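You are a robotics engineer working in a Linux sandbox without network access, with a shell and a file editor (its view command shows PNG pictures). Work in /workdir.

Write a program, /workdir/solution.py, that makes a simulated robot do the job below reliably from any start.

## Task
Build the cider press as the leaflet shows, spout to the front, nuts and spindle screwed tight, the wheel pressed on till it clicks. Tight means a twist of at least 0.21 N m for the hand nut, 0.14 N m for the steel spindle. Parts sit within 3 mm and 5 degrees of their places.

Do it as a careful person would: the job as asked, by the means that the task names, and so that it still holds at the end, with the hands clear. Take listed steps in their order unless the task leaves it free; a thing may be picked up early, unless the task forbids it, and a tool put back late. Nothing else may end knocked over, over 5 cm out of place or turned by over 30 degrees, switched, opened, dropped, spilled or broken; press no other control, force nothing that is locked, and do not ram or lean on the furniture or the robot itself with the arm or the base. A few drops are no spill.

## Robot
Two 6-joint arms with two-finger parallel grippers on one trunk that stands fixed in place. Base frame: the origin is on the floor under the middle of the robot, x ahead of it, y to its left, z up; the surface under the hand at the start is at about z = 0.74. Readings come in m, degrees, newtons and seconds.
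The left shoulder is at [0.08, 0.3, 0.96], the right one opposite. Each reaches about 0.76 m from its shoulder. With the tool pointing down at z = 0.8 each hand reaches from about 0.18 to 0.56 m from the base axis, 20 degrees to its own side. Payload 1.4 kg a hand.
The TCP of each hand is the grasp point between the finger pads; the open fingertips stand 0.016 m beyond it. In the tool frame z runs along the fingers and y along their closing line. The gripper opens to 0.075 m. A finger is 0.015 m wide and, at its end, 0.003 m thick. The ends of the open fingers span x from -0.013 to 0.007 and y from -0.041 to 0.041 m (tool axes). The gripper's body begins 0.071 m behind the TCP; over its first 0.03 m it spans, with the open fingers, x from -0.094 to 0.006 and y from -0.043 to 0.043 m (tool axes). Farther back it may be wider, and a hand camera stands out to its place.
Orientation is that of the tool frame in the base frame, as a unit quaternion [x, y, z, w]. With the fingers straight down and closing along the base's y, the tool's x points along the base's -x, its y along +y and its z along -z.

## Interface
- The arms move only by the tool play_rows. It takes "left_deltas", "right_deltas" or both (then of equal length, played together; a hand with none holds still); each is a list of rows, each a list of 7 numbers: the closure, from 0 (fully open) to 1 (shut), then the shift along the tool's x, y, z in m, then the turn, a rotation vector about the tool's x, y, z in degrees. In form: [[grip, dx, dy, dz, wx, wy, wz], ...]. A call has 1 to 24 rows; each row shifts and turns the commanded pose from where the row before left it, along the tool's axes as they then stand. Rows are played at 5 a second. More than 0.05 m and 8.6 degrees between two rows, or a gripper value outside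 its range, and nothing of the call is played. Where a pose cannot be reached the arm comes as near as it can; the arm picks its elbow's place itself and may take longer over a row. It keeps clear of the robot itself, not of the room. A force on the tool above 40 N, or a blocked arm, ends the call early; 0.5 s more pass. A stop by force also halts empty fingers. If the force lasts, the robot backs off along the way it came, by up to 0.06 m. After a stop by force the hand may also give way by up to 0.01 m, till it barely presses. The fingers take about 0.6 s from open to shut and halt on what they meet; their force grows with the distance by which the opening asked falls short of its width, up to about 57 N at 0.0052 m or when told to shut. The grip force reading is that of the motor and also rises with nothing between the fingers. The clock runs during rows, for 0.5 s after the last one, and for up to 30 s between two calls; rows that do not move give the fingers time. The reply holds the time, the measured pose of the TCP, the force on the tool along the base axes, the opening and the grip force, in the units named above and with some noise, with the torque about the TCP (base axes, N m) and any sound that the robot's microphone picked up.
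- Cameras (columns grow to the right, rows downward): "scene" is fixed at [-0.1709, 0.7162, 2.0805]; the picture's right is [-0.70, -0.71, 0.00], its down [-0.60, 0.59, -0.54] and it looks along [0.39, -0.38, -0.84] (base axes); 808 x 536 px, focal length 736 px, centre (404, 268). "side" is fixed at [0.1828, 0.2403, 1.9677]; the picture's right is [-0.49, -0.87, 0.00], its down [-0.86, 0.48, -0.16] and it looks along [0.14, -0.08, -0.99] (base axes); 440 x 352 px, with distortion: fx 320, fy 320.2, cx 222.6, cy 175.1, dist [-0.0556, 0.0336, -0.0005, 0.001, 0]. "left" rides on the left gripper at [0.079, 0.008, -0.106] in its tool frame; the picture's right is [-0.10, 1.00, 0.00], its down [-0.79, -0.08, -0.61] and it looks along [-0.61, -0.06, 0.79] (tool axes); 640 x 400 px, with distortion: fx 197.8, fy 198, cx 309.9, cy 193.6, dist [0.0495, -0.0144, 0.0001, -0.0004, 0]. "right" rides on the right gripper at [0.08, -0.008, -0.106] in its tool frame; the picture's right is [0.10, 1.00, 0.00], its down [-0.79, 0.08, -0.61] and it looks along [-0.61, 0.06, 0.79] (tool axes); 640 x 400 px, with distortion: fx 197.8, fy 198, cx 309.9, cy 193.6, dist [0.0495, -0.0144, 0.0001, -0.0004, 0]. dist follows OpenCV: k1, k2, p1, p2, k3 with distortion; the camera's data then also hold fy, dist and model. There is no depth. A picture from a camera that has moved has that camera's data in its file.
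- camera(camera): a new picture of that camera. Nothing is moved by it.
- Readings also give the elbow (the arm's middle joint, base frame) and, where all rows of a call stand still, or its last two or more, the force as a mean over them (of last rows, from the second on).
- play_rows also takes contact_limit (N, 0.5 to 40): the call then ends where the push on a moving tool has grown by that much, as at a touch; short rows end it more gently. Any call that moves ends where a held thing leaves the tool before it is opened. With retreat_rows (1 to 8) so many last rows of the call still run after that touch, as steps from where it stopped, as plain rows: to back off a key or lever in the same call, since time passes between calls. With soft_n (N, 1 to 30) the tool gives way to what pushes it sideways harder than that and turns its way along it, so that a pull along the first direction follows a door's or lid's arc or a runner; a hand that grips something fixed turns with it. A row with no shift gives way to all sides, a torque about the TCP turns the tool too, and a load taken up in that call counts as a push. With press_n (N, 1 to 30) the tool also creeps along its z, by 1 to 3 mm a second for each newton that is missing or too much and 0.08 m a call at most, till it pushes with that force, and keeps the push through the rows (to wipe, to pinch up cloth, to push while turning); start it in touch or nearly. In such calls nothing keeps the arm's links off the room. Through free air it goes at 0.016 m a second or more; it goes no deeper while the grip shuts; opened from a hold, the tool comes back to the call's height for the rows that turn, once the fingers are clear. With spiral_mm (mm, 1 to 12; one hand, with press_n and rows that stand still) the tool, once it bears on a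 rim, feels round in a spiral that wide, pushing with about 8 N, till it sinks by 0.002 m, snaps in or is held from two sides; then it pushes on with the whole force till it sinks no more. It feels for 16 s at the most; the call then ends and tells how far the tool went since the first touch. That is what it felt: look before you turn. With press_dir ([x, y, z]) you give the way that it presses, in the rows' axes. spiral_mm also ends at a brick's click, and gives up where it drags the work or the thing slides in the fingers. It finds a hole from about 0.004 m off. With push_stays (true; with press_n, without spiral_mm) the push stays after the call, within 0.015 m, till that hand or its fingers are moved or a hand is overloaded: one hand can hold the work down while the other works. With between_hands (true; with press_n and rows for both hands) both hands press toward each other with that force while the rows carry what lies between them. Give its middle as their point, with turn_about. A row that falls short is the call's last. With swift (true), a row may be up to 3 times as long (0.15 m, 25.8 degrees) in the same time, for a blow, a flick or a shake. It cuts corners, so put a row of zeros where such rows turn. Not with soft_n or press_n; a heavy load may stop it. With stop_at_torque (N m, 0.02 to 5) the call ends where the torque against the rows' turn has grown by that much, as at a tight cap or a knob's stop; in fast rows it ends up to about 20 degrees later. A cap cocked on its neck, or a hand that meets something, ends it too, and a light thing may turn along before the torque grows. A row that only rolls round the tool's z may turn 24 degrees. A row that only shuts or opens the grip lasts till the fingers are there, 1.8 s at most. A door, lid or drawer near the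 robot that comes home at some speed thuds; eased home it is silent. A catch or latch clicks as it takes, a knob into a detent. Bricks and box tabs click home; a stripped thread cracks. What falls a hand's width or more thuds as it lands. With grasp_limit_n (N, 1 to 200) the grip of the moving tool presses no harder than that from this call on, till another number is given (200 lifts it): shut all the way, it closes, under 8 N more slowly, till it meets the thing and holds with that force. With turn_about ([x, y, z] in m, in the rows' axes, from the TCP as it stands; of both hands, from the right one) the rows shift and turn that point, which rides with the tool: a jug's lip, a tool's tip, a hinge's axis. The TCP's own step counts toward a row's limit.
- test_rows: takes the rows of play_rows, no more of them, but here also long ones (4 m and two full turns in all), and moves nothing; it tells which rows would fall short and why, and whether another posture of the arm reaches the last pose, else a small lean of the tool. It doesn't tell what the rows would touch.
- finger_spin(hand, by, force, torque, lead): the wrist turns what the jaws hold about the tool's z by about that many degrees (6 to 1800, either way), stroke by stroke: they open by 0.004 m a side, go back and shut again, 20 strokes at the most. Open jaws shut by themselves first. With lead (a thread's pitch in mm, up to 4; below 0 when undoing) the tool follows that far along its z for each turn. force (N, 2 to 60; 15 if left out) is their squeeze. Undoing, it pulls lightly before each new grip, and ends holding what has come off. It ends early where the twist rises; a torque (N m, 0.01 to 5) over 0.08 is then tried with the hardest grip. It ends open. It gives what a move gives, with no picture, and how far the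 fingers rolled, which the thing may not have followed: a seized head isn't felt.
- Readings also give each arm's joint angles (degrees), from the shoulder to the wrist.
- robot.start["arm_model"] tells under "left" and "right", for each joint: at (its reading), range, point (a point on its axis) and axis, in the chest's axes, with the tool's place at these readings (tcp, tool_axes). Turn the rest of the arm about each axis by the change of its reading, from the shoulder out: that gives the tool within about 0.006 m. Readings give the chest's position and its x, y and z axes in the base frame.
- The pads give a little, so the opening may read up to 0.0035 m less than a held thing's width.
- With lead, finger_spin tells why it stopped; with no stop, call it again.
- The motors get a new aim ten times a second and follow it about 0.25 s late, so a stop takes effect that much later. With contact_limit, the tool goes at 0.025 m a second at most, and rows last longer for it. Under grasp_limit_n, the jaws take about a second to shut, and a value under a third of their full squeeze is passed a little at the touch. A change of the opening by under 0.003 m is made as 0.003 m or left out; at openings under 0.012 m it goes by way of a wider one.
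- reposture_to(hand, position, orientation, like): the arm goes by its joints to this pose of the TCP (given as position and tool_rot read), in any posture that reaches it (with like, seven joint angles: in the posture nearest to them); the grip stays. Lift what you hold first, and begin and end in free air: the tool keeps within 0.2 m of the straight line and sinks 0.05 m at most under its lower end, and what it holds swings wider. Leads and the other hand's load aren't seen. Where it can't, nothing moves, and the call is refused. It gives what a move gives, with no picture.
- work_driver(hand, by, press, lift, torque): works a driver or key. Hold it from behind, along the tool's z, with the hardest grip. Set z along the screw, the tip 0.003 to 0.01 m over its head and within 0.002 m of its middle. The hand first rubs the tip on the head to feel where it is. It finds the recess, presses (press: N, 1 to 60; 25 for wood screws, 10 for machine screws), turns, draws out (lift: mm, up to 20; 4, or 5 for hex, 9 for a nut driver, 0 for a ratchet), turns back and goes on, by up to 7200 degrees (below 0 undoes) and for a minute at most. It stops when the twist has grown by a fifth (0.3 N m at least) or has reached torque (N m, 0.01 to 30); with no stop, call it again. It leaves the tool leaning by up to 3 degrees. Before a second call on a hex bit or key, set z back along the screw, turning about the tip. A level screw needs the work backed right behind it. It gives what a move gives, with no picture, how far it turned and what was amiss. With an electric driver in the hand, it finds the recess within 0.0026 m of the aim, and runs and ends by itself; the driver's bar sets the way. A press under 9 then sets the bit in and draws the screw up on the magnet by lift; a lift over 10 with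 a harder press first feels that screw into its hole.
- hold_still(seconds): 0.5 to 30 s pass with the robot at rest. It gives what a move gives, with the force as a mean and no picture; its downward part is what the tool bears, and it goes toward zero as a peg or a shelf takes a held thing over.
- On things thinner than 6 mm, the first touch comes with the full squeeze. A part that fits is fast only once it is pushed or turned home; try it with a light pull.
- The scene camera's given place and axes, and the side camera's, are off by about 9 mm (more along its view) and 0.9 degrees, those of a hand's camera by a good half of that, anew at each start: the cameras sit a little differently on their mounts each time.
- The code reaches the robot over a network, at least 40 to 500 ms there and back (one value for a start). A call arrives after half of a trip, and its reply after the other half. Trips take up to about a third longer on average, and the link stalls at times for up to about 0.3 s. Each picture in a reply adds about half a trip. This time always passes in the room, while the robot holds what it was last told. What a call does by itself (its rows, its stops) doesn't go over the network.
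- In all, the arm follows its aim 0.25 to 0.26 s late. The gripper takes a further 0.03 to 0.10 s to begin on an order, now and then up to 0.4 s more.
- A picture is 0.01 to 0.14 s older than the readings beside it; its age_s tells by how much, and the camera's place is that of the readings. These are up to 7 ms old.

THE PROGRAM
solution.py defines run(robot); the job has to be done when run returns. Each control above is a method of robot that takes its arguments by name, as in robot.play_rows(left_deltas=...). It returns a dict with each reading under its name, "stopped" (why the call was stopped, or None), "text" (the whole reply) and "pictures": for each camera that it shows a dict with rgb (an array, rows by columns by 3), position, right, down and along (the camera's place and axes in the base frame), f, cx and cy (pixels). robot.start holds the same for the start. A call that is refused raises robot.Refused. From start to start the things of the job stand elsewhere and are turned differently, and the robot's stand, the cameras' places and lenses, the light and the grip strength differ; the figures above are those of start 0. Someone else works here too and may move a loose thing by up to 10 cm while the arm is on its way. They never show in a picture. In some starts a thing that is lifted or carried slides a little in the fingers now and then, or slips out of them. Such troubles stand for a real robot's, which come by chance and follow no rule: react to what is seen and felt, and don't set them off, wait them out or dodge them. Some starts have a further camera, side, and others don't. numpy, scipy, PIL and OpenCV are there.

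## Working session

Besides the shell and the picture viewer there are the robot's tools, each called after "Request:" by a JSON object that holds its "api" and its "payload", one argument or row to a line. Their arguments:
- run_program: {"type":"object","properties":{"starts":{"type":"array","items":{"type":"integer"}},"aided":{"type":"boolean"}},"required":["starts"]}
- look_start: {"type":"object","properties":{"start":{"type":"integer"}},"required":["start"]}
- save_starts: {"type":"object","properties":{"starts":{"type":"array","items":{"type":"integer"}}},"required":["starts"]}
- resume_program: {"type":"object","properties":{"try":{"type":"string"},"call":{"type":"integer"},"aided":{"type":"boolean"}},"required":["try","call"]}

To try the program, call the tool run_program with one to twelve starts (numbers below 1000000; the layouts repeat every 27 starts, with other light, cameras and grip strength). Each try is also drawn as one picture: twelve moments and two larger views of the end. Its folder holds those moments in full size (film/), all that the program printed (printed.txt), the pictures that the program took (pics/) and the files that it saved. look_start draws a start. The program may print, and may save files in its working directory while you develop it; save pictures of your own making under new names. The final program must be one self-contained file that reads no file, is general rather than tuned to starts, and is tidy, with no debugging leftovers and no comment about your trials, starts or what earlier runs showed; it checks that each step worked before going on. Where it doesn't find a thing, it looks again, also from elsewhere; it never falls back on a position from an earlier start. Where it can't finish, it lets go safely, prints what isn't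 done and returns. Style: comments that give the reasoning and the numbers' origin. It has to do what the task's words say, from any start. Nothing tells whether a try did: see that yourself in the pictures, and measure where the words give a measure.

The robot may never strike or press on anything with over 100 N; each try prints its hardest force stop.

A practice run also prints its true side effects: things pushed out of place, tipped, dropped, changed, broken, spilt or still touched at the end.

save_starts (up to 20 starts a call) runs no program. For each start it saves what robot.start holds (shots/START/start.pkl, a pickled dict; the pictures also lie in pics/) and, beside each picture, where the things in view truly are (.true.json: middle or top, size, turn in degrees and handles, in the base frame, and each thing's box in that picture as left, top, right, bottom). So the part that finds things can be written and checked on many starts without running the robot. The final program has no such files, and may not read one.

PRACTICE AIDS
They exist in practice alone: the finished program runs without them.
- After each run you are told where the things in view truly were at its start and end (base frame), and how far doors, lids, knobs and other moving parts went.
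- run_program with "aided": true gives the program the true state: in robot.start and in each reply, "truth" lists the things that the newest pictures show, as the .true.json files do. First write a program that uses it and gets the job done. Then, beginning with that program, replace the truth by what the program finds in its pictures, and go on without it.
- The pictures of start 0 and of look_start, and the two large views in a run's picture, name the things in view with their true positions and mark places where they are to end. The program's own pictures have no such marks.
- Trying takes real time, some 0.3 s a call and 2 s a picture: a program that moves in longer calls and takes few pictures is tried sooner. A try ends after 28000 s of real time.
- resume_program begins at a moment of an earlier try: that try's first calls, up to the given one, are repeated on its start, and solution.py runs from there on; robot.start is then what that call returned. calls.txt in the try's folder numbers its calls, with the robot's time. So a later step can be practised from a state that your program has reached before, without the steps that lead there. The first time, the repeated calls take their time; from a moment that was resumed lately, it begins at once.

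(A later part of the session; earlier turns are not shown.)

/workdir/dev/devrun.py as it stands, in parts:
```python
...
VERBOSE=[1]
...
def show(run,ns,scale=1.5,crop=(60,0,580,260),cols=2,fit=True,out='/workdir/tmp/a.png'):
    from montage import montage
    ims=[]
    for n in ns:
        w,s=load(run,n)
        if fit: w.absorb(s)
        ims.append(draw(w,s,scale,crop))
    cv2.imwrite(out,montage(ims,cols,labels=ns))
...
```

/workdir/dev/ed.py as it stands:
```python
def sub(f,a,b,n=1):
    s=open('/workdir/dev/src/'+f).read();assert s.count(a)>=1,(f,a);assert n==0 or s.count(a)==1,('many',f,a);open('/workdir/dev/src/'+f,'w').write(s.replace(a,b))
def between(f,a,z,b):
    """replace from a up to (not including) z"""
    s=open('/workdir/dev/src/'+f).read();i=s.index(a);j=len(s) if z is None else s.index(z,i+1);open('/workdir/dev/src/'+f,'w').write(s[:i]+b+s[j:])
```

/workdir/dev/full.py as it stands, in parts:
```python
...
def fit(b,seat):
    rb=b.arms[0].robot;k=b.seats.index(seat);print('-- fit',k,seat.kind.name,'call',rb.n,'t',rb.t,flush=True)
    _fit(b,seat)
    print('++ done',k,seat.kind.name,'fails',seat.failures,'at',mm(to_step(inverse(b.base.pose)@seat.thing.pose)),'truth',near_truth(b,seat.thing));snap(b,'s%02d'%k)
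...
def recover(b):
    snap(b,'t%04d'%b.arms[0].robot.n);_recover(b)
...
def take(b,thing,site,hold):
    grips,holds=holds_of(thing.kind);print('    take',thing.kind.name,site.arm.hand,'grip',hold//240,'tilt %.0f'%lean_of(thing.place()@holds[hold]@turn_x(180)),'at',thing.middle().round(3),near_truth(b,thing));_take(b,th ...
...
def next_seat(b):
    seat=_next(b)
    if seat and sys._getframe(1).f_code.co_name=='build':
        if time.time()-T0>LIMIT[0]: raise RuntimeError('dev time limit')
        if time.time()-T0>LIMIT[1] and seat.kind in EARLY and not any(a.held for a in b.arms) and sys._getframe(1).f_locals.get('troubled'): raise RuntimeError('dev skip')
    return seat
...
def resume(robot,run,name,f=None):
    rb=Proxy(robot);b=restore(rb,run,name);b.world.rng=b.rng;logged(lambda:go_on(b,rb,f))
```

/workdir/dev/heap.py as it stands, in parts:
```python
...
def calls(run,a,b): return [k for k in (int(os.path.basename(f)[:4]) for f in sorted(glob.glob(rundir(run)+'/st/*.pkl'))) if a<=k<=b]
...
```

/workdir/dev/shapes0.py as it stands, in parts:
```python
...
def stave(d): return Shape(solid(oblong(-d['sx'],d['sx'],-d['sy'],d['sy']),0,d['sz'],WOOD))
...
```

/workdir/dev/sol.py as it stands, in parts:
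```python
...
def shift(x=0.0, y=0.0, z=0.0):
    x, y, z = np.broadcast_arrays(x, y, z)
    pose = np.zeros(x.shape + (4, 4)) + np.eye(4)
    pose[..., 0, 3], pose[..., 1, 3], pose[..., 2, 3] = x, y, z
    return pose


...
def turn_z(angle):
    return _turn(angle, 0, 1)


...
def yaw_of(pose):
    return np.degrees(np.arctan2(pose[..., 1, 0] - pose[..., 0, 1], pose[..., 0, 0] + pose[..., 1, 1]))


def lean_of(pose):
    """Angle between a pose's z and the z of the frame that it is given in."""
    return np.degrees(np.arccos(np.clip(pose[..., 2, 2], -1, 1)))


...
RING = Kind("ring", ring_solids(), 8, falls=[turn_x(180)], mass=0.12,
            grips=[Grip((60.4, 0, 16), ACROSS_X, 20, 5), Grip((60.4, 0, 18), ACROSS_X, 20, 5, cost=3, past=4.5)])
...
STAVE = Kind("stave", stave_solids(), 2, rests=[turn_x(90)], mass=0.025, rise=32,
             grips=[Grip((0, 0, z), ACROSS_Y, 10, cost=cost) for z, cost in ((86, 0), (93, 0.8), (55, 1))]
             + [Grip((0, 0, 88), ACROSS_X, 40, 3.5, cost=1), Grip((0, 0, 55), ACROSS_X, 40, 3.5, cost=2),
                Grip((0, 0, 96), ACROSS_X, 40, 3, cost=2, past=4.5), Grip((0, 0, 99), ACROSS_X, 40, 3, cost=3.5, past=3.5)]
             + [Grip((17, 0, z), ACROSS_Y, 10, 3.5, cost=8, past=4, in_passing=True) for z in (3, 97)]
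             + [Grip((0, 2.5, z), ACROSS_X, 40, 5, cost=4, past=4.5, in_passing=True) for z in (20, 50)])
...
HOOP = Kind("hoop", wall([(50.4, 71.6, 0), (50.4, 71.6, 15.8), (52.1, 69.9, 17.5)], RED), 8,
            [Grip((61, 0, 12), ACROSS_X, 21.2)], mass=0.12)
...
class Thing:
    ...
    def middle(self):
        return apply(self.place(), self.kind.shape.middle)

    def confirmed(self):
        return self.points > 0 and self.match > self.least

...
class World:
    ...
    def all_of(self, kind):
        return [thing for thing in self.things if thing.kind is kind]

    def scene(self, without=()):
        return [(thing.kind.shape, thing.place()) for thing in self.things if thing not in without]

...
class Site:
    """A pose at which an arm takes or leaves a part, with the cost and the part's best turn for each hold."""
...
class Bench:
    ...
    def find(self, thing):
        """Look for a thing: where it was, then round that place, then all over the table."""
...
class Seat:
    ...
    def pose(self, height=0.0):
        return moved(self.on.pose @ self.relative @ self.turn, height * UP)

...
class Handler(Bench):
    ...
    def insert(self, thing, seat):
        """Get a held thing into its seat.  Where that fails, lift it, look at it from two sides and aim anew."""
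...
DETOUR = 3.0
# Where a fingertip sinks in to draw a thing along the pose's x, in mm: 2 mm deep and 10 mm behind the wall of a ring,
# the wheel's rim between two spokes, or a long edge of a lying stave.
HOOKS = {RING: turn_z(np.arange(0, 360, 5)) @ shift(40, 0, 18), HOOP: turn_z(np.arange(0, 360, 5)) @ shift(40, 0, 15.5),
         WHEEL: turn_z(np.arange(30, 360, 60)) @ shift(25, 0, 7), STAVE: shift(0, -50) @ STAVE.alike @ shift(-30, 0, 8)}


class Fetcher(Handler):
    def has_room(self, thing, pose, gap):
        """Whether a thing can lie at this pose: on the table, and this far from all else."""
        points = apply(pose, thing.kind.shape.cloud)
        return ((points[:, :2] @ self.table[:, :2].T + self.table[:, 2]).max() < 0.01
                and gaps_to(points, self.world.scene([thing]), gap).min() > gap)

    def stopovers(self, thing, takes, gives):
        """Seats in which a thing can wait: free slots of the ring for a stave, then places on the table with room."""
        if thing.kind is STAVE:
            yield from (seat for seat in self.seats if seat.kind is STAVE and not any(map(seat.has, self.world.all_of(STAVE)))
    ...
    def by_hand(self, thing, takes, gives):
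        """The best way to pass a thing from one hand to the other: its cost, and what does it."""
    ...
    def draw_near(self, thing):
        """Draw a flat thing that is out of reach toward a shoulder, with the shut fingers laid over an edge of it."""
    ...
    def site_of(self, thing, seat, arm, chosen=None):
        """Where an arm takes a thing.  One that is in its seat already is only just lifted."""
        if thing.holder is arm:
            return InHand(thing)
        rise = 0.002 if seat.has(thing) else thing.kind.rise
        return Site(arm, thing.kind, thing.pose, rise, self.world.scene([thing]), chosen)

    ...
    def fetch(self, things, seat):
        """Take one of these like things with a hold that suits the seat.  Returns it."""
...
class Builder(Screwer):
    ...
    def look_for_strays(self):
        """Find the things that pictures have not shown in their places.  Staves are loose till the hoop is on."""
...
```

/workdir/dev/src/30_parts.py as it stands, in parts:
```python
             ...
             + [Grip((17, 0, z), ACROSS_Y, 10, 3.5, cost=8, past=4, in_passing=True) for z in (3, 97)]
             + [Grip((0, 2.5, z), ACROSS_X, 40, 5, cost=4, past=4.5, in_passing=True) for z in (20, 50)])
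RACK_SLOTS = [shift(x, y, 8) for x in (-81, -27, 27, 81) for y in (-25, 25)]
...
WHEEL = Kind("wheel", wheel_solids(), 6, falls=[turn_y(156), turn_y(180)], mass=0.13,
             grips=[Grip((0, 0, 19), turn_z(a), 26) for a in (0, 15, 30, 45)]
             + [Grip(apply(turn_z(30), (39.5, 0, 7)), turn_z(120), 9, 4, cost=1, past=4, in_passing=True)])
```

```bash
cd /workdir/dev; cat src/60_world.py
```

```text
# --------------------------------------------------------------------------------------
# What is believed about arms and things: one Kalman filter, fed with the edges in pictures.
# --------------------------------------------------------------------------------------

# How far a thing's pose may be off, as a step along and about upright axes through its middle.
SEEN_FROM_AFAR = (0.005, 0.005, 0.0001, 0.05, 0.05, 5)
ROLLING = (0.005, 0.005, 0.003, 8, 8, 8)
NUDGED = (0.002, 0.002, 0, 0, 0, 1.5)
SET_DOWN = (0.002, 0.002, 0.0001, 0.05, 0.05, 3)
CREEP = np.array([0.0004, 0.0004, 0, 0, 0, 0.2])
ASKEW = (0.002, 0.002, 0.003, 2, 2, 2)
SEATED = (0.0006, 0.0006, 0.0004, 0.5, 0.5, 0.8)
# The same in the tool's axes, once gripped and from one look to the next.  The pads keep a part square to
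# the closing line, but it can slide and swing between them.
GRIPPED = np.array([0.001, 0.0003, 0.001, 0.6, 2.5, 0.6])
SLIDE = np.array([0.001, 0.0001, 0.001, 0.15, 2.5, 0.15])
# The same in its own axes for a stave that leans in a slot, and for the pan, whose turn only its spout tells.
LEANING = np.array([0.0003, 0.0003, 0, 3, 1, 0.5])
SPUN = np.array([0, 0, 0, 0, 0, 4])
# What a single picture gets wrong about any shape, however many edge points it has.
FIT_ERROR = np.diag(np.array([0.00015, 0.00015, 0.00015, 0.08, 0.08, 0.08]) ** 2)


def spread_of(pose):
    """How far off a thing may be that was found at this pose.  One that does not lie flat may lean in any way."""
    return SEEN_FROM_AFAR if abs(pose[2, 2]) > 0.99 else ROLLING


class Thing:
    """A thing with its pose, which is given in the tool's axes while an arm holds it."""

    def __init__(self, kind, slot):
        self.kind, self.slot, self.pose, self.holder, self.on = kind, slot, None, None, None
        self.seated, self.lost, self.fallen = False, False, False
        # Its pose, and what it sat on, when it was last picked up.
        self.origin = None
        # How many points of its outline the last picture should show, and the share that it did show.
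        self.points, self.match = 0, 0.0
        # In how many pictures running it should have been plain to see, and was not.
        self.misses = 0
        # The share that bears its pose out.  Steel on the grey table shows the fewest edges.
        self.least = 0.35 if kind.shape.stuff[0] == STEEL else 0.45

    def place(self):
        return self.pose if self.holder is None else self.holder.tool() @ self.pose

    def middle(self):
        return apply(self.place(), self.kind.shape.middle)

    def confirmed(self):
        return self.points > 0 and self.match > self.least

    def carrier(self):
        """What is moved when this thing is: a stave in the rack goes with the rack."""
        return self.on if self.on is not None and self.on.kind is RACK else self


class Shot:
    """A hand camera's picture with the robot as it stood."""

    def __init__(self, arm, other):
        # A move of either arm brings the readings of both.
        newest = max(arm.reply, other.reply, key=lambda reply: reply["t"])
        for each in (arm, other):
            if each.reply is not newest:
                each.note(newest)
        self.arm, self.joints, self.width = arm, arm.joints, round(arm.width / MM)
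        self.picture = Picture(arm.robot.camera(camera=arm.hand)["pictures"][arm.hand])
        self.other = other.outline()

    def aim(self):
        """Bring the picture's pose up to date with the calibration.  Returns the robot as a scene."""
        self.picture.pose = self.arm.camera(self.joints)
        return [(hand_shape(self.width), self.arm.tool(self.joints))] + self.other


class World:
    def __init__(self, arms):
        self.arms, self.things, self.rng = arms, [], np.random.default_rng(0)
        self.slots = dict(zip(arms, np.arange(2 * len(ERROR_SPREAD)).reshape(2, -1)))
        self.cov = np.diag(np.tile(ERROR_SPREAD, 2) ** 2)
        self.last_joints = {arm: arm.joints for arm in arms}

    def other(self, arm):
        return self.arms[1 - self.arms.index(arm)]

    def all_of(self, kind):
        return [thing for thing in self.things if thing.kind is kind]

    def scene(self, without=()):
        return [(thing.kind.shape, thing.place()) for thing in self.things if thing not in without]

    def add(self, kind, pose, spread, on=None):
        self.things.append(Thing(kind, np.arange(6) + len(self.cov)))
        self.cov = np.pad(self.cov, (0, 6))
        self.put(self.things[-1], pose, spread, on=on)
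        return self.things[-1]

    def riders(self, thing):
        """All that sits on a thing, and what sits on that."""
        return [rider for each in self.things if each.on is thing for rider in (each, *self.riders(each))]

    def put(self, thing, pose, spread, holder=None, on=None):
        """Start afresh with a thing's pose: lying, held by an arm, or sitting on another thing."""
        carried = {each: inverse(thing.pose) @ each.pose for each in self.things if each.on is thing}
        if thing.holder is not None:
            thing.holder.held = None
        if holder is not None:
            holder.held = thing
        thing.pose, thing.holder, thing.on = pose, holder, on
        carry, source = (np.zeros((6, 6)), thing) if on is None else (carry_step(inverse(pose) @ on.pose), on)
        self.cov[thing.slot] = carry @ self.cov[source.slot]
        self.cov[:, thing.slot] = self.cov[:, source.slot] @ carry.T
        for each in carried:
            each.on = None
        self.loosen(thing, spread)
        for each, relative in carried.items() if thing.kind is RACK else ():
            self.put(each, pose @ relative, SEATED, on=thing)

    def loosen(self, thing, spread):
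        """Allow for a thing having moved: a held one about the TCP, a lying one about its middle, with its riders."""
        about, all_moved = np.eye(4) if thing.holder is not None else shift(*thing.middle()), [thing, *self.riders(thing)]
        carry = np.vstack([carry_step(inverse(each.pose) @ about) * spread for each in all_moved])
        slots = np.concatenate([each.slot for each in all_moved])
        self.cov[np.ix_(slots, slots)] += carry @ carry.T

    def loosen_about_foot(self, thing, spread):
        """The same by a step in the thing's own axes."""
        self.cov[thing.slot, thing.slot] += spread ** 2

    def tie(self, thing, on, off, spread):
        """Take in that a thing sits on another, within `spread` of a place from which it seems to be `off`."""
        tie = np.zeros((6, len(self.cov)))
        tie[:, thing.slot], tie[:, on.slot] = np.eye(6), -carry_step(inverse(thing.pose) @ on.pose)
        gain = self.cov @ tie.T @ np.linalg.inv(tie @ self.cov @ tie.T + np.diag(spread) ** 2)
        self._change(-gain @ off)
        self.cov -= gain @ tie @ self.cov

    def anchor(self, thing):
        """From now on measure all places from this fixed thing, since a common error of all does no harm."""
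        tie = self.cov[:, thing.slot]
        self.cov -= tie @ np.linalg.solve(tie[thing.slot] + np.diag(np.repeat([1e-9, 1e-4], 3)), tie.T)

    def _forget(self, arm, errors, kept):
        slot = self.slots[arm][errors]
        arm.errors[errors] *= kept
        self.cov[slot] *= np.reshape(kept, (-1, 1))
        self.cov[:, slot] *= kept
        self.cov[slot, slot] += (1 - kept ** 2) * ERROR_SPREAD[errors] ** 2

    def _wander(self, arm, joints):
        """The unexplained rest of an arm's error is forgotten over about 15 degrees of travel, its play sooner."""
        turns = np.abs(joints - self.last_joints[arm])
        kept = np.exp(-(size(turns) + 0.3) / 15)
        self._forget(arm, WANDER, kept)
        self._forget(arm, LOOSE, 0.9 * kept * np.exp(-turns / 1.5))
        self.last_joints[arm] = joints

    def _drift(self, arm, place, joints):
        """How each error of an arm moves its tool or camera, as steps in the base frame."""
        nudges = np.vstack([0 * ERROR_SPREAD, np.diag(ERROR_SPREAD * 0.01)])
        poses = place(np.tile(joints, (len(nudges), 1)), arm.errors + nudges)
        drift = np.zeros((6, len(self.cov)))
        drift[:, self.slots[arm]] = to_step(poses[1:] @ inverse(poses[0])).T / (ERROR_SPREAD * 0.01)
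        return drift

    def _ties(self, shot):
        """For each thing, and last for the fingers: how the filter's numbers move it against the camera."""
        camera = self._drift(shot.arm, shot.arm.camera, shot.joints)
        tools = {arm: self._drift(arm, arm.tool, shot.joints if arm is shot.arm else arm.joints) for arm in self.arms}
        ties = []
        for thing in self.things:
            ties.append(carry_step(inverse(thing.place())) @ (tools.get(thing.holder, 0) - camera))
            ties[-1][:, thing.slot] += np.eye(6)
        return ties + [carry_step(inverse(shot.arm.tool(shot.joints))) @ (tools[shot.arm] - camera)]

    def _change(self, change):
        for arm in self.arms:
            arm.errors = arm.errors + change[self.slots[arm]]
        for thing in self.things:
            thing.pose = thing.pose @ from_step(change[thing.slot])

    def steer(self, shot, base):
        """Match the base's plate by its colour while an arm is still too far off for edges.

        Poses are drawn from what the filter allows, then again and again from round the best of them.
        Returns whether wood was found within the plate's outline and none beside it.
        """
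        picture, robot = shot.picture, shot.aim()
        picture.balance(robot)
        wood = (2 * picture.likeness(WOOD) - 1) * picture.uncovered(robot)
        view, points, signs = inverse(picture.pose) @ base.pose, [], []
        for inward in (-25, -12, -4, 4, 12, 40):
            corners = oblong(inward - PLATE[0], PLATE[0] - inward, inward - PLATE[1], PLATE[1] - inward) * MM
            for one, other in zip(corners, np.roll(corners, 1, 0)):
                # A side that faces the camera ends at the table, the others at the plate's top.
                height = PLATE_TOP * MM * ((inverse(view)[:2, 3] - one) @ (one + other) < 0)
                points += [(*point, height) for point in np.linspace(one, other, 8, endpoint=False)]
                signs += [np.sign(inward)] * 8
        tie = self._ties(shot)[self.things.index(base)]
        allowed = tie @ self.cov @ tie.T
        best = self.rng.multivariate_normal(np.zeros(6), allowed, 100)
        for _ in range(12):
            steps = self.rng.multivariate_normal(best.mean(0), 1.7 * np.cov(best.T), 1000)
            pixels = picture.pixels(apply(view @ from_step(steps), points))
            shown = picture.sample(pixels, wood) * picture.inside(pixels) * signs
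            score = shown.mean(1) - 0.004 * (steps @ np.linalg.inv(allowed) * steps).sum(1)
            best = steps[np.argsort(-score)[:80]]
        if score.max() < 0.55:
            return False
        rough = 2 * np.cov(best.T) + np.diag(np.array([0.001, 0.001, 0.001, 0.3, 0.3, 0.3]) ** 2)
        self._change(self.cov @ tie.T @ np.linalg.solve(allowed + rough, best.mean(0)))
        return True

    def _match(self, shot, index, tie, wider=1):
        allowed = wider ** 2 * (1.5 * tie @ self.cov @ tie.T + 4 * FIT_ERROR)
        return Match(shot.picture, self.scene() + shot.aim(), index, allowed, self.rng)

    def _match_again(self, shot, index, tie, match):
        """Search wider where a poor match may have a plain cause, and keep what is found only if it is clearly better.

        The base cannot move, so the arm has; a held part may have slid in the fingers; a stave may lean in its slot.
        """
        thing, before, loose = self.things[index], self.cov, self.slots[shot.arm][WANDER.start:]
        for wider in (3, 8) if thing.holder is not None else (3,) * (thing.kind in (BASE, STAVE)):
            self.cov = before.copy()
            if thing.holder is not None:
                self.loosen(thing, wider * SLIDE)
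            elif thing.kind is STAVE:
                self.loosen_about_foot(thing, LEANING)
            again = self._match(shot, index, tie, wider if thing.kind is BASE else 1)
            # A half hidden stave is easily mixed up with its neighbours, so each direction has to be borne out.
            plain = thing.holder is None or thing.kind is not STAVE or (again.share > 0.78 and again.support.min() > 0.55)
            if plain and again.points > 20 and again.share > max(match.share + 0.15, thing.least + 0.25):
                self.cov[loose, loose] += 4 * ERROR_SPREAD[WANDER.start:] ** 2 * (thing.kind is BASE)
                return again
        self.cov = before
        return match

    def _fit_error(self, shot, thing):
        """What a picture gets wrong about a thing.

        Only its size tells the distance of a thing that rides with the camera.  Blur makes that a few tenths of a
        millimetre wrong, and alike in every picture, so it counts as ten times that.
        """
        sight = np.r_[thing.kind.shape.middle - apply(inverse(thing.place()), shot.picture.pose[:3, 3]), 0, 0, 0]
        return FIT_ERROR + np.outer(sight, sight) * (0.003 / thing.kind.shape.radius) ** 2 * (thing.holder is shot.arm)

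    def _correct(self, tie, match, error):
        gain = match.gain(self.cov, tie, error)
        self._change(gain @ match.pull)
        self.cov -= gain @ match.firm @ tie @ self.cov
        self.cov = (self.cov + self.cov.T) / 2

    def absorb(self, shot):
        """Correct arms and things by a picture, the plainest first.  What it does not bear out is left as it is."""
        arm, other = shot.arm, self.other(shot.arm)
        self._wander(arm, shot.joints)
        self._wander(other, other.joints)
        shot.picture.balance(self.scene() + shot.aim())
        ties = self._ties(shot)
        fingers = self._match(shot, len(self.things), ties[-1])
        if fingers.share > 0.6:
            self._correct(ties[-1], fingers, 9 * FIT_ERROR)
        sizes = [thing.kind.shape.radius / size(thing.middle() - shot.picture.pose[:3, 3]) for thing in self.things]
        for index in sorted(range(len(sizes)), key=lambda k: -sizes[k] * self.things[k].least ** 6):
            thing = self.things[index]
            if sizes[index] < 0.05:
                thing.points = 0
                continue
            match = self._match(shot, index, ties[index])
            if match.points > (30 if thing.holder is None else 20) and match.share < 0.8:
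                match = self._match_again(shot, index, ties[index], match)
            # Its own hand sees a stave edge on, often behind another whose edges fit half of its own.
            thing.points, thing.match = match.points, match.share - 0.2 * (thing.kind is STAVE and thing.holder is arm)
            if thing.confirmed():
                self._correct(ties[index], match, self._fit_error(shot, thing))
                thing.misses = 0
            elif match.points > 50 and match.share < 0.3:
                thing.misses += 1
        shot.aim()

    def look(self, arm):
        shot = Shot(arm, self.other(arm))
        self.absorb(shot)
        return shot
```

```bash
cd /workdir/dev; python - <<'E'
from ed import *
sub('30_parts.py','in_passing=True) for z in (20, 50)])','in_passing=True) for z in (20, 50, 80)])')
E
python build.py; grep "snap survey" ../runs/051_start423/log.txt; grep "^survey" ../runs/051_start423/log.txt
cat > ../solution.py <<'E'
import sys; sys.path.insert(0,'/workdir/dev')
from full import *
def f(b):
    th=b.world.all_of(WHEEL)[0]
    for k in range(2):
        print('wheel at',th.middle(),yaw_of(th.pose));site=Site(b.arms[0],WHEEL,th.pose,WHEEL.rise,b.world.scene([th]));print('take cost',site.cost.min())
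        if k and np.isfinite(site.cost.min()): break
        b.draw_near(th);print('after',th.middle(),yaw_of(th.pose),th.match,th.points)
        b.look_for_strays()
    site=Site(b.arms[0],WHEEL,th.pose,WHEEL.rise,b.world.scene([th]))
    b.take(th,site,site.cost.argmin());print('held',th.match,th.points,b.arms[0].width)
    raise RuntimeError('dev stop')
def run(robot): resume(robot,'051_start423','survey',f)
E
```

```text
== snap survey call 72 t 112.7
survey base[602 148] rack[ 430 -131] beam[444 139] hoop[ 702 -199] ring[694 438] ram[ 603 -402] wheel[671 657] cup[ 466 -338] nut[398 316] nut[451 587] pan[497 469] spindle?[ 484 -435]
```

Request:
{"api": "resume_program", "payload": {
  "try": "051_start423",
  "call": 72
}}

```text
start 423: the program ran to its end; ended at 195 s after 47 calls; force stops 0; side effects: none; picture: runs/052_start423/film.png
truly, at the start (base frame, m): juice pan middle [0.49, 0.472, 0.752], turned -180.0 degrees; slotted ring middle [0.687, 0.44, 0.75], turned 90.0 degrees; oak stave middle [0.403, -0.047, 0.798], turned -93.0 degrees; oak stave middle [0.401, -0.1, 0.798], turned -93.0 degrees; oak stave middle [0.398, -0.154, 0.798], turned -93.0 degrees; oak stave middle [0.395, -0.208, 0.798], turned -93.0 degrees; oak stave middle [0.453, -0.049, 0.798], turned -93.0 degrees; oak stave middle [0.45, -0.103, 0.798], turned -93.0 degrees; oak stave middle [0.448, -0.157, 0.798], turned -93.0 degrees; oak stave middle [0.445, -0.211, 0.798], turned -93.0 degrees; top hoop middle [0.695, -0.196, 0.749], turned -141.0 degrees; wooden ram middle [0.597, -0.398, 0.798], turned -102.0 degrees; cross beam middle [0.437, 0.141, 0.751], turned -95.0 degrees; hand nut middle [0.444, 0.589, 0.749], turned -51.0 degrees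; hand nut middle [0.391, 0.318, 0.749], turned -83.0 degrees; steel spindle middle [0.482, -0.435, 0.751], turned -49.0 degrees
truly, at the end (base frame, m): juice pan middle [0.49, 0.472, 0.752], turned -180.0 degrees; slotted ring middle [0.687, 0.44, 0.75], turned 90.0 degrees; oak stave middle [0.403, -0.047, 0.798], turned -93.0 degrees; oak stave middle [0.401, -0.1, 0.798], turned -93.0 degrees; oak stave middle [0.398, -0.154, 0.798], turned -93.0 degrees; oak stave middle [0.395, -0.208, 0.798], turned -93.0 degrees; oak stave middle [0.453, -0.049, 0.798], turned -93.0 degrees; oak stave middle [0.45, -0.103, 0.798], turned -93.0 degrees; oak stave middle [0.448, -0.157, 0.798], turned -93.0 degrees; oak stave middle [0.445, -0.211, 0.798], turned -93.0 degrees; top hoop middle [0.695, -0.196, 0.749], turned -141.0 degrees; wooden ram middle [0.597, -0.398, 0.798], turned -102.0 degrees; cross beam middle [0.437, 0.141, 0.751], turned -95.0 degrees; hand nut middle [0.444, 0.589, 0.749], turned -51.0 degrees; hand nut middle [0.391, 0.318, 0.749], turned -83.0 degrees; steel spindle middle [0.482, -0.435, 0.751], turned -49.0 degrees
    raise RuntimeError('dev stop') | RuntimeError: dev stop | RESULT done 0 failures [] time 70 wait 67 robot 195 calls 119 rss 126
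```

```bash
cd /workdir/dev; cat ../runs/052_start423/log.txt
cat > ../solution.py <<'E'
import sys; sys.path.insert(0,'/workdir/dev')
from full import *
def f(b):
    b.recover();b.look_for_strays()
    th=[t for t in b.world.all_of(STAVE) if lean_of(t.pose)>45][0]
    print('stave at',th.middle(),th.pose[:3,2])
    b.draw_near(th);print('after',th.middle(),th.pose[:3,2],th.match,th.points)
    b.look_for_strays()
    seat=b.next_seat();thing=b.fetch([th],seat);b.fit(seat)
    raise RuntimeError('dev stop')
def run(robot): resume(robot,'051_start406','t0173',f)
E
python - <<'E'
from devrun import *
from heap import calls
VERBOSE[0]=0
c=calls('052_start423',0,999);print(c);show('052_start423',c[:6],scale=1.2,cols=3)
E
```

```text
wheel at [0.67 0.66 0.75] 5.317132868103514
take cost inf
    hook tilt 43 cost 5.6 72  F [ 0.4 -0.5  0.6] w75.0   
  #77 l cam 3.3mm 0.21° (0.1s) nut20/20
  #84 l cam 1.1mm 0.05° (0.1s) 
after [0.59 0.6  0.75] -7.240648576547857 0.9411764705882353 119
  #89 r cam 1.3mm 0.29° (0.1s) 
wheel at [0.59 0.6  0.75] -7.2411199650976545
take cost 0.4631798108346653
    take wheel left grip 3 tilt 45 at [0.59 0.6  0.75] None
  #94 l cam 1.1mm 0.21° (0.1s) 
  #100 l cam 0.4mm 0.13° (0.1s) nut35/14
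  #104 l cam 0.3mm 0.17° (0.1s) 
  #110 l cam 0.8mm 0.36° (0.1s) whe*95/69
held 0.9565217391304348 69 0.0245
Traceback (most recent call last):
  File "/workdir/dev/full.py", line 34, in go_on
    if f: f(b)
          ~^^^
  File "solution.py", line 12, in f
    raise RuntimeError('dev stop')
RuntimeError: dev stop
  #113 l cam 1.0mm 0.15° (0.1s) whe*90/74 pan25/133
  #117 l cam 1.5mm 0.43° (0.1s) 
RESULT done 0 failures [] time 70 wait 67 robot 195 calls 119
[77, 84, 89, 94, 100, 104, 110, 113, 117]
```

View /workdir/tmp/a.png

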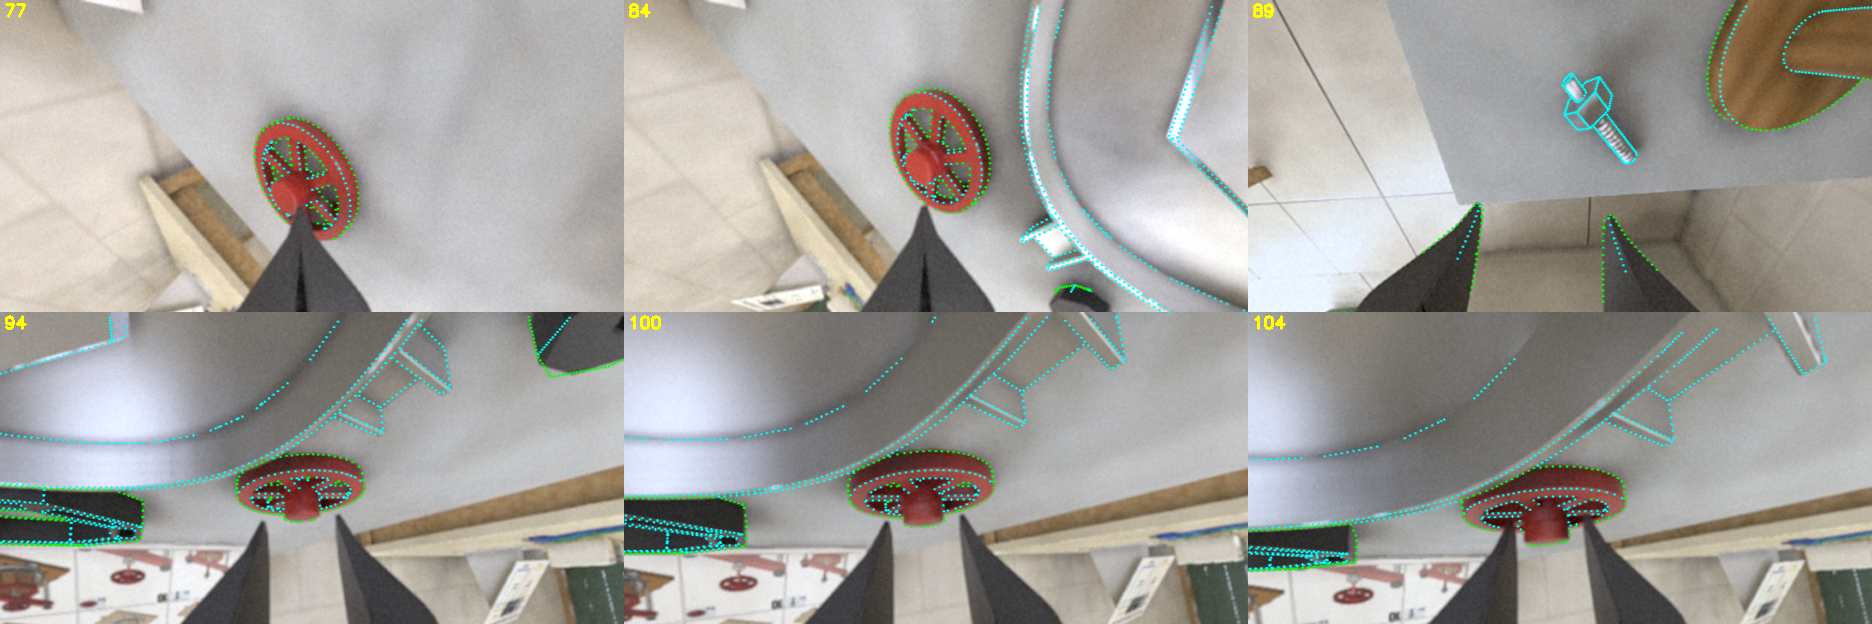

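Request:
{"api": "resume_program", "payload": {
  "try": "051_start406",
  "call": 173
}}

```text
start 406: the program ran to its end; ended at 397 s after 31 calls; force stops 0; side effects: none; picture: runs/053_start406/film.png
truly, at the start (base frame, m): juice pan middle [0.39, 0.472, 0.752], turned -180.0 degrees; slotted ring middle [0.616, 0.4, 0.75], turned 115.0 degrees; oak stave middle [0.301, -0.063, 0.798], turned -94.0 degrees; oak stave middle [0.297, -0.116, 0.798], turned -94.0 degrees; oak stave middle [0.294, -0.17, 0.798], turned -94.0 degrees; oak stave middle [0.291, -0.224, 0.798], turned -94.0 degrees; oak stave middle [0.351, -0.066, 0.798], turned -94.0 degrees; oak stave middle [0.347, -0.12, 0.798], turned -94.0 degrees; oak stave middle [0.344, -0.174, 0.798], turned -94.0 degrees; oak stave middle [0.34, -0.227, 0.798], turned -94.0 degrees; top hoop middle [0.612, -0.133, 0.749], turned 143.0 degrees; wooden ram middle [0.596, -0.371, 0.798], turned -101.0 degrees; cross beam middle [0.288, 0.165, 0.751], turned -88.0 degrees; hand nut middle [0.289, 0.611, 0.749], turned -76.0 degrees; hand nut middle [0.344, 0.316, 0.749], turned -100.0 degrees; steel spindle middle [0.426, -0.43, 0.751], turned -23.0 degrees
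truly, at the end (base frame, m): juice pan middle [0.477, 0.151, 0.774], turned -90.0 degrees; slotted ring middle [0.495, 0.151, 0.776], turned 90.0 degrees; oak stave middle [0.301, -0.063, 0.798], turned -94.0 degrees; oak stave middle [0.297, -0.116, 0.798], turned -94.0 degrees; oak stave middle [0.294, -0.17, 0.798], turned -94.0 degrees; oak stave middle [0.291, -0.224, 0.798], turned -94.0 degrees; oak stave middle [0.351, -0.066, 0.798], turned -94.0 degrees; oak stave middle [0.574, 0.34, 0.745], turned 61.0 degrees; oak stave middle [0.344, -0.174, 0.798], turned -94.0 degrees; oak stave middle [0.34, -0.227, 0.798], turned -94.0 degrees; top hoop middle [0.612, -0.133, 0.749], turned 143.0 degrees; wooden ram middle [0.596, -0.371, 0.798], turned -101.0 degrees; cross beam middle [0.288, 0.165, 0.751], turned -88.0 degrees; hand nut middle [0.289, 0.611, 0.749], turned -76.0 degrees; hand nut middle [0.344, 0.316, 0.749], turned -100.0 degrees; steel spindle middle [0.426, -0.43, 0.751], turned -23.0 degrees
RESULT done 2 failures [(2, 'stave', 1)] time 49 wait 43 robot 396 calls 204 rss 232
```

```bash
cd /workdir/dev; cat ../runs/053_start406/log.txt
python - <<'E'
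from devrun import *
from heap import calls
VERBOSE[0]=0
c=calls('053_start406',0,999);print(c);show('053_start406',c[-6:],scale=1.2,cols=3)
E
```

```text
== snap t0173 call 173 t 0
  #181 l cam 2.0mm 0.21° (0.2s) bas97/152 sta0/99
  #185 l cam 0.4mm 0.12° (0.1s) bas92/102 sta0/99
  #188 l cam 1.0mm 0.09° (0.1s) bas97/73
    find stave 0.68 [0.59 0.33 0.74] tilt 89 False True 188  F [-0.8  0.   0. ] w74.5 m99/119  
    find stave 0.54 [0.8  0.32 0.75] tilt 88 False True 188  F [-0.8  0.   0. ] w74.5 m99/119  
stave at [0.59 0.33 0.75] [-0.72  0.69  0.  ]
    hook tilt 40 cost 4.3 188  F [-0.8  0.   0. ] w74.5   
  #192 l cam 1.1mm 0.13° (0.1s) bas96/78
  #198 l cam 1.5mm 0.36° (0.2s) bas90/96 sta13/168
after [0.49 0.38 0.74] [-0.72  0.69  0.  ] 0.13095238095238096 168
    direct stave 6.6 198  F [-0.3 -1.2 -0.5] w0.0   
    take stave left grip 6 tilt 144 at [0.49 0.38 0.74] None
  #202 l cam 0.6mm 0.33° (0.1s) bas98/63 sta2/172
Traceback (most recent call last):
  File "/workdir/dev/full.py", line 34, in go_on
    if f: f(b)
          ~^^^
  File "solution.py", line 9, in f
    seat=b.next_seat();thing=b.fetch([th],seat);b.fit(seat)
                             ~~~~~~~^^^^^^^^^^^
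  File "/workdir/dev/sol.py", line 2594, in fetch
    do()
    ~~^^
  File "/workdir/dev/full.py", line 20, in take
    grips,holds=holds_of(thing.kind);print('    take',thing.kind.name,site.arm.hand,'grip',hold//240,'tilt %.0f'%lean_of(thing.place()@holds[hold]@turn_x(180)),'at',thing.middle().round(3),near_truth(b,thing));_take(b,thing,site,hold)
                                                                                                                                                                                                                  ~~~~~^^^^^^^^^^^^^^^^^^^
  File "/workdir/dev/sol.py", line 2164, in take
    self.reach_for(thing, arm, grip, turn @ holds[hold])
    ~~~~~~~~~~~~~~^^^^^^^^^^^^^^^^^^^^^^^^^^^^^^^^^^^^^^
  File "/workdir/dev/sol.py", line 2147, in reach_for
    raise missing(thing)
sol.Trouble: the stave is not where it was
RESULT done 2 failures [(2, 'stave', 1)] time 49 wait 43 robot 396 calls 204
[181, 185, 188, 192, 198, 202]
```

View /workdir/tmp/a.png

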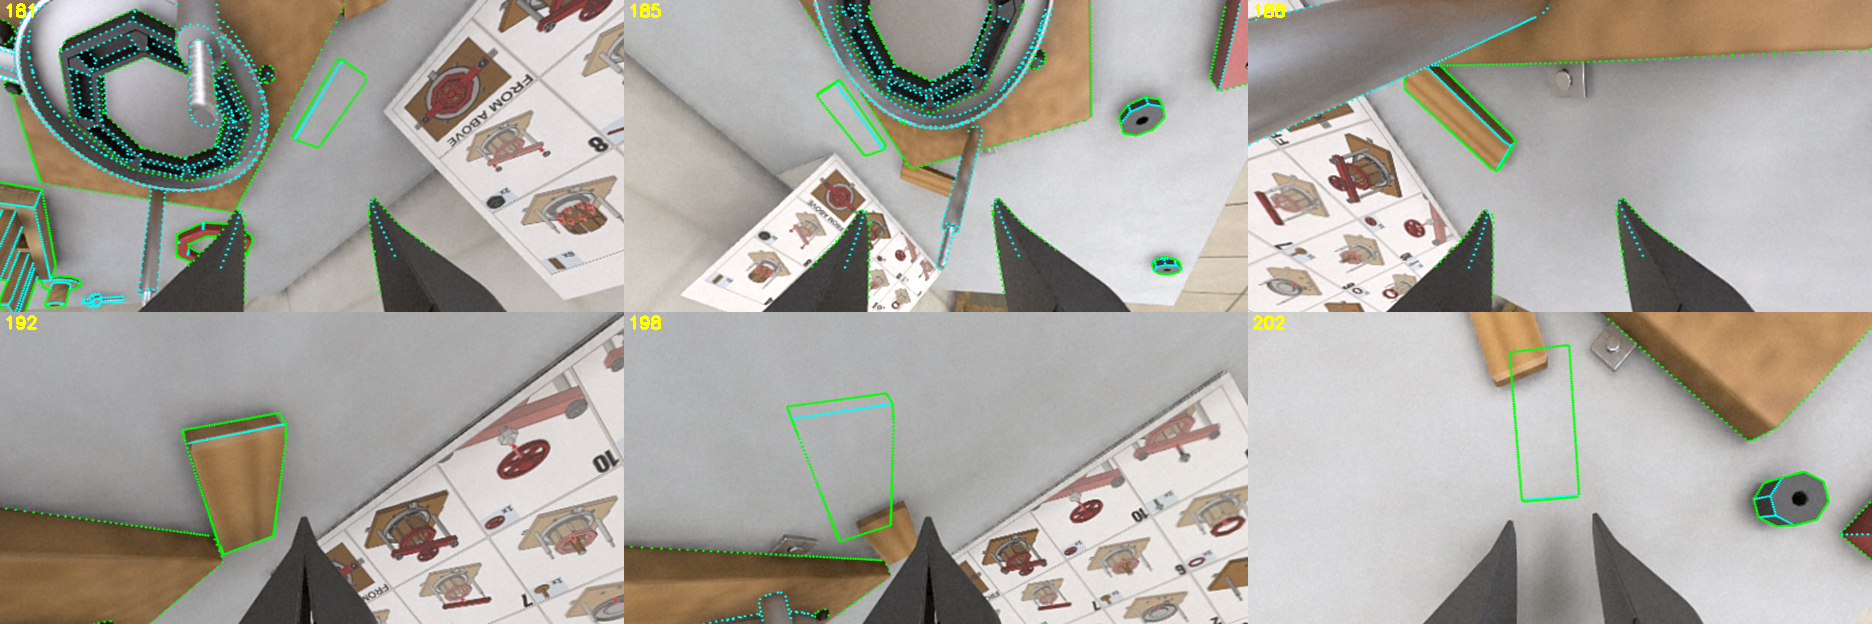

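```bash
cd /workdir/dev; sed -n 1,62p src/10_geometry.py; python - <<'E'
from ed import *
between('87_fetching.py','# Where a fingertip sinks in','\n\nclass Fetcher','''# Where a fingertip sinks in to draw a thing along the pose's x, in mm: 2 mm deep and 10 mm behind the wall of a ring,
# the wheel's rim between two spokes, or an edge of a lying stave.
HOOKS = {RING: turn_z(np.arange(0, 360, 5)) @ shift(40, 0, 18), HOOP: turn_z(np.arange(0, 360, 5)) @ shift(40, 0, 15.5),
         WHEEL: turn_z(np.arange(30, 360, 60)) @ shift(25, 0, 7),
         STAVE: shift(0, -50) @ turn_z(np.arange(0, 360, 90)) @ [shift(-30, 0, 8), shift(-60, 0, 8)] * 2}
''')
sub('87_fetching.py','@ [shift(-30, 0, 8), shift(-60, 0, 8)] * 2}','@ [shift(-back, 0, 8) for back in (30, 60, 30, 60)]}')
E
python build.py; python -c "
from sol import *
print(HOOKS[STAVE].round(1)[:,:3,[0,3]].transpose(0,2,1))"
cat > ../solution.py <<'E'
import sys; sys.path.insert(0,'/workdir/dev')
from full import *
def f(b):
    b.recover();b.look_for_strays()
    th=[t for t in b.world.all_of(STAVE) if lean_of(t.pose)>45][0]
    print('stave at',th.middle(),th.pose[:3,2])
    b.draw_near(th);print('after',th.middle(),th.pose[:3,2],th.match,th.points)
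    if not th.confirmed(): b.find(th)
    seat=b.next_seat();takes=[s for s in (b.site_of(th,seat,a) for a in b.arms) if np.isfinite(s.cost.min())]
    gives=[seat.site(a,b.world.scene([th])) for a in b.arms]
    cost,do=b.by_hand(th,takes,gives);print('hand',cost);do();b.fit(seat)
    raise RuntimeError('dev stop')
def run(robot): resume(robot,'051_start406','t0173',f)
E
```

```text
import collections
import contextlib
import functools
import heapq
import itertools

import cv2
import numpy as np
from scipy.ndimage import map_coordinates
from scipy.optimize import linear_sum_assignment
from scipy.spatial import ConvexHull
from scipy.spatial.transform import Rotation

# --------------------------------------------------------------------------------------
# Poses.  Lengths are in m, angles in degrees, a pose is a 4 x 4 matrix or a stack of them.
# A step is a small change of pose: three shifts, then a rotation vector.
# --------------------------------------------------------------------------------------

MM = 0.001
TABLE_Z = 0.74
UP = np.array([0.0, 0.0, 1.0])


def shift(x=0.0, y=0.0, z=0.0):
    x, y, z = np.broadcast_arrays(x, y, z)
    pose = np.zeros(x.shape + (4, 4)) + np.eye(4)
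    pose[..., 0, 3], pose[..., 1, 3], pose[..., 2, 3] = x, y, z
    return pose


def _turn(angle, i, j):
    angle = np.radians(angle)
    pose = np.zeros(np.shape(angle) + (4, 4)) + np.eye(4)
    pose[..., i, i] = pose[..., j, j] = np.cos(angle)
    pose[..., j, i] = np.sin(angle)
    pose[..., i, j] = -np.sin(angle)
    return pose


def turn_x(angle):
    return _turn(angle, 1, 2)


def turn_y(angle):
    return _turn(angle, 2, 0)


def turn_z(angle):
    return _turn(angle, 0, 1)


def pose_of(rotation, place):
    pose = shift(*np.moveaxis(np.asarray(place, float), -1, 0))
    pose[..., :3, :3] = rotation.as_matrix()
    return pose


def moved(pose, by):
    """The pose shifted along the axes of the frame that it is given in."""
    return shift(*np.moveaxis(np.asarray(by, float), -1, 0)) @ pose


[[[   1.    0.    0.]
  [ -30.  -50.    8.]]

 [[   0.    1.    0.]
  [  -0. -110.    8.]]

 [[  -1.    0.    0.]
  [  30.  -50.    8.]]

 [[  -0.   -1.    0.]
  [   0.   10.    8.]]]
```

Request:
{"api": "resume_program", "payload": {
  "try": "051_start406",
  "call": 173
}}

```text
start 406: the program ran to its end; ended at 385 s after 26 calls; force stops 1, the hardest at 43 N; side effects: none; picture: runs/054_start406/film.png
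truly, at the start (base frame, m): juice pan middle [0.39, 0.472, 0.752], turned -180.0 degrees; slotted ring middle [0.616, 0.4, 0.75], turned 115.0 degrees; oak stave middle [0.301, -0.063, 0.798], turned -94.0 degrees; oak stave middle [0.297, -0.116, 0.798], turned -94.0 degrees; oak stave middle [0.294, -0.17, 0.798], turned -94.0 degrees; oak stave middle [0.291, -0.224, 0.798], turned -94.0 degrees; oak stave middle [0.351, -0.066, 0.798], turned -94.0 degrees; oak stave middle [0.347, -0.12, 0.798], turned -94.0 degrees; oak stave middle [0.344, -0.174, 0.798], turned -94.0 degrees; oak stave middle [0.34, -0.227, 0.798], turned -94.0 degrees; top hoop middle [0.612, -0.133, 0.749], turned 143.0 degrees; wooden ram middle [0.596, -0.371, 0.798], turned -101.0 degrees; cross beam middle [0.288, 0.165, 0.751], turned -88.0 degrees; hand nut middle [0.289, 0.611, 0.749], turned -76.0 degrees; hand nut middle [0.344, 0.316, 0.749], turned -100.0 degrees; steel spindle middle [0.426, -0.43, 0.751], turned -23.0 degrees
truly, at the end (base frame, m): juice pan middle [0.477, 0.151, 0.774], turned -90.0 degrees; slotted ring middle [0.495, 0.151, 0.776], turned 90.0 degrees; oak stave middle [0.301, -0.063, 0.798], turned -94.0 degrees; oak stave middle [0.297, -0.116, 0.798], turned -94.0 degrees; oak stave middle [0.294, -0.17, 0.798], turned -94.0 degrees; oak stave middle [0.291, -0.224, 0.798], turned -94.0 degrees; oak stave middle [0.351, -0.066, 0.798], turned -94.0 degrees; oak stave middle [0.582, 0.346, 0.745], turned 47.0 degrees; oak stave middle [0.344, -0.174, 0.798], turned -94.0 degrees; oak stave middle [0.34, -0.227, 0.798], turned -94.0 degrees; top hoop middle [0.612, -0.133, 0.749], turned 143.0 degrees; wooden ram middle [0.596, -0.371, 0.798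], turned -101.0 degrees; cross beam middle [0.288, 0.165, 0.751], turned -88.0 degrees; hand nut middle [0.289, 0.611, 0.749], turned -76.0 degrees; hand nut middle [0.344, 0.316, 0.749], turned -100.0 degrees; steel spindle middle [0.426, -0.43, 0.751], turned -23.0 degrees
!! call 195 heard None stopped stopped in row 8 (left hand): the force on the tool passed its limit at 43 N (t | RESULT done 2 failures [(2, 'stave', 1)] time 41 wait 36 robot 385 calls 199 rss 233
```

```bash
cd /workdir/dev; cat ../runs/054_start406/log.txt | cut -c1-330
python - <<'E'
from devrun import *
from heap import calls
VERBOSE[0]=0
c=calls('054_start406',0,999);print(c);show('054_start406',c[-2:],scale=1.5,cols=2,crop=(0,0,640,400))
E
```

```text
== snap t0173 call 173 t 0
  #181 l cam 2.7mm 0.11° (0.2s) bas93/150 sta0/99
  #185 l cam 1.1mm 0.27° (0.1s) bas94/100 sta0/99
  #188 l cam 1.3mm 0.12° (0.1s) bas100/61
    find stave 0.66 [0.59 0.33 0.74] tilt 90 False True 188  F [-0.9 -0.5 -0.3] w74.5 m98/103  
    find stave 0.59 [0.6  0.33 0.74] tilt 74 False True 188  F [-0.9 -0.5 -0.3] w74.5 m98/103  
stave at [0.59 0.33 0.74] [-0.73  0.69  0.  ]
    hook tilt 40 cost 4.4 188  F [-0.9 -0.5 -0.3] w74.5   
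  #191 l cam 0.8mm 0.21° (0.1s) bas100/48
!! call 195 play_rows heard None stopped stopped in row 8 (left hand): the force on the tool passed its limit at 43 N (the readings are from after the stop); the commanded pose is now the measured one
Traceback (most recent call last):
  File "/workdir/dev/full.py", line 34, in go_on
    if f: f(b)
          ~^^^
  File "solution.py", line 7, in f
    b.draw_near(th);print('after',th.middle(),th.pose[:3,2],th.match,th.points)
    ~~~~~~~~~~~^^^^
  File "/workdir/dev/sol.py", line 2512, in draw_near
    arm.follow(arm.line(moved(tool, pull), tool), 0.2, free=False, press=3)
    ~~~~~~~~~~^^^^^^^^^^^^^^^^^^^^^^^^^^^^^^^^^^^^^^^^^^^^^^^^^^^^^^^^^^^^^
  File "/workdir/dev/devrun.py", line 119, in follow
    try: return _follow(self,stops,*a,**k)
                ~~~~~~~^^^^^^^^^^^^^^^^^^^
  File "/workdir/dev/sol.py", line 999, in follow
    self.play([*commands[call], self.rest(path[call[-1]], press)])
    ~~~~~~~~~^^^^^^^^^^^^^^^^^^^^^^^^^^^^^^^^^^^^^^^^^^^^^^^^^^^^^
  File "/workdir/dev/sol.py", line 934, in play
    raise Trouble(f"the {self.hand} arm was stopped: {reply['stopped']}")
sol.Trouble: the left arm was stopped: stopped in row 8 (left hand): the force on the tool passed its limit at 43 N (the readings are from after the stop); the commanded pose is now the measured one
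RESULT done 2 failures [(2, 'stave', 1)] time 41 wait 36 robot 385 calls 199
[181, 185, 188, 191]
```

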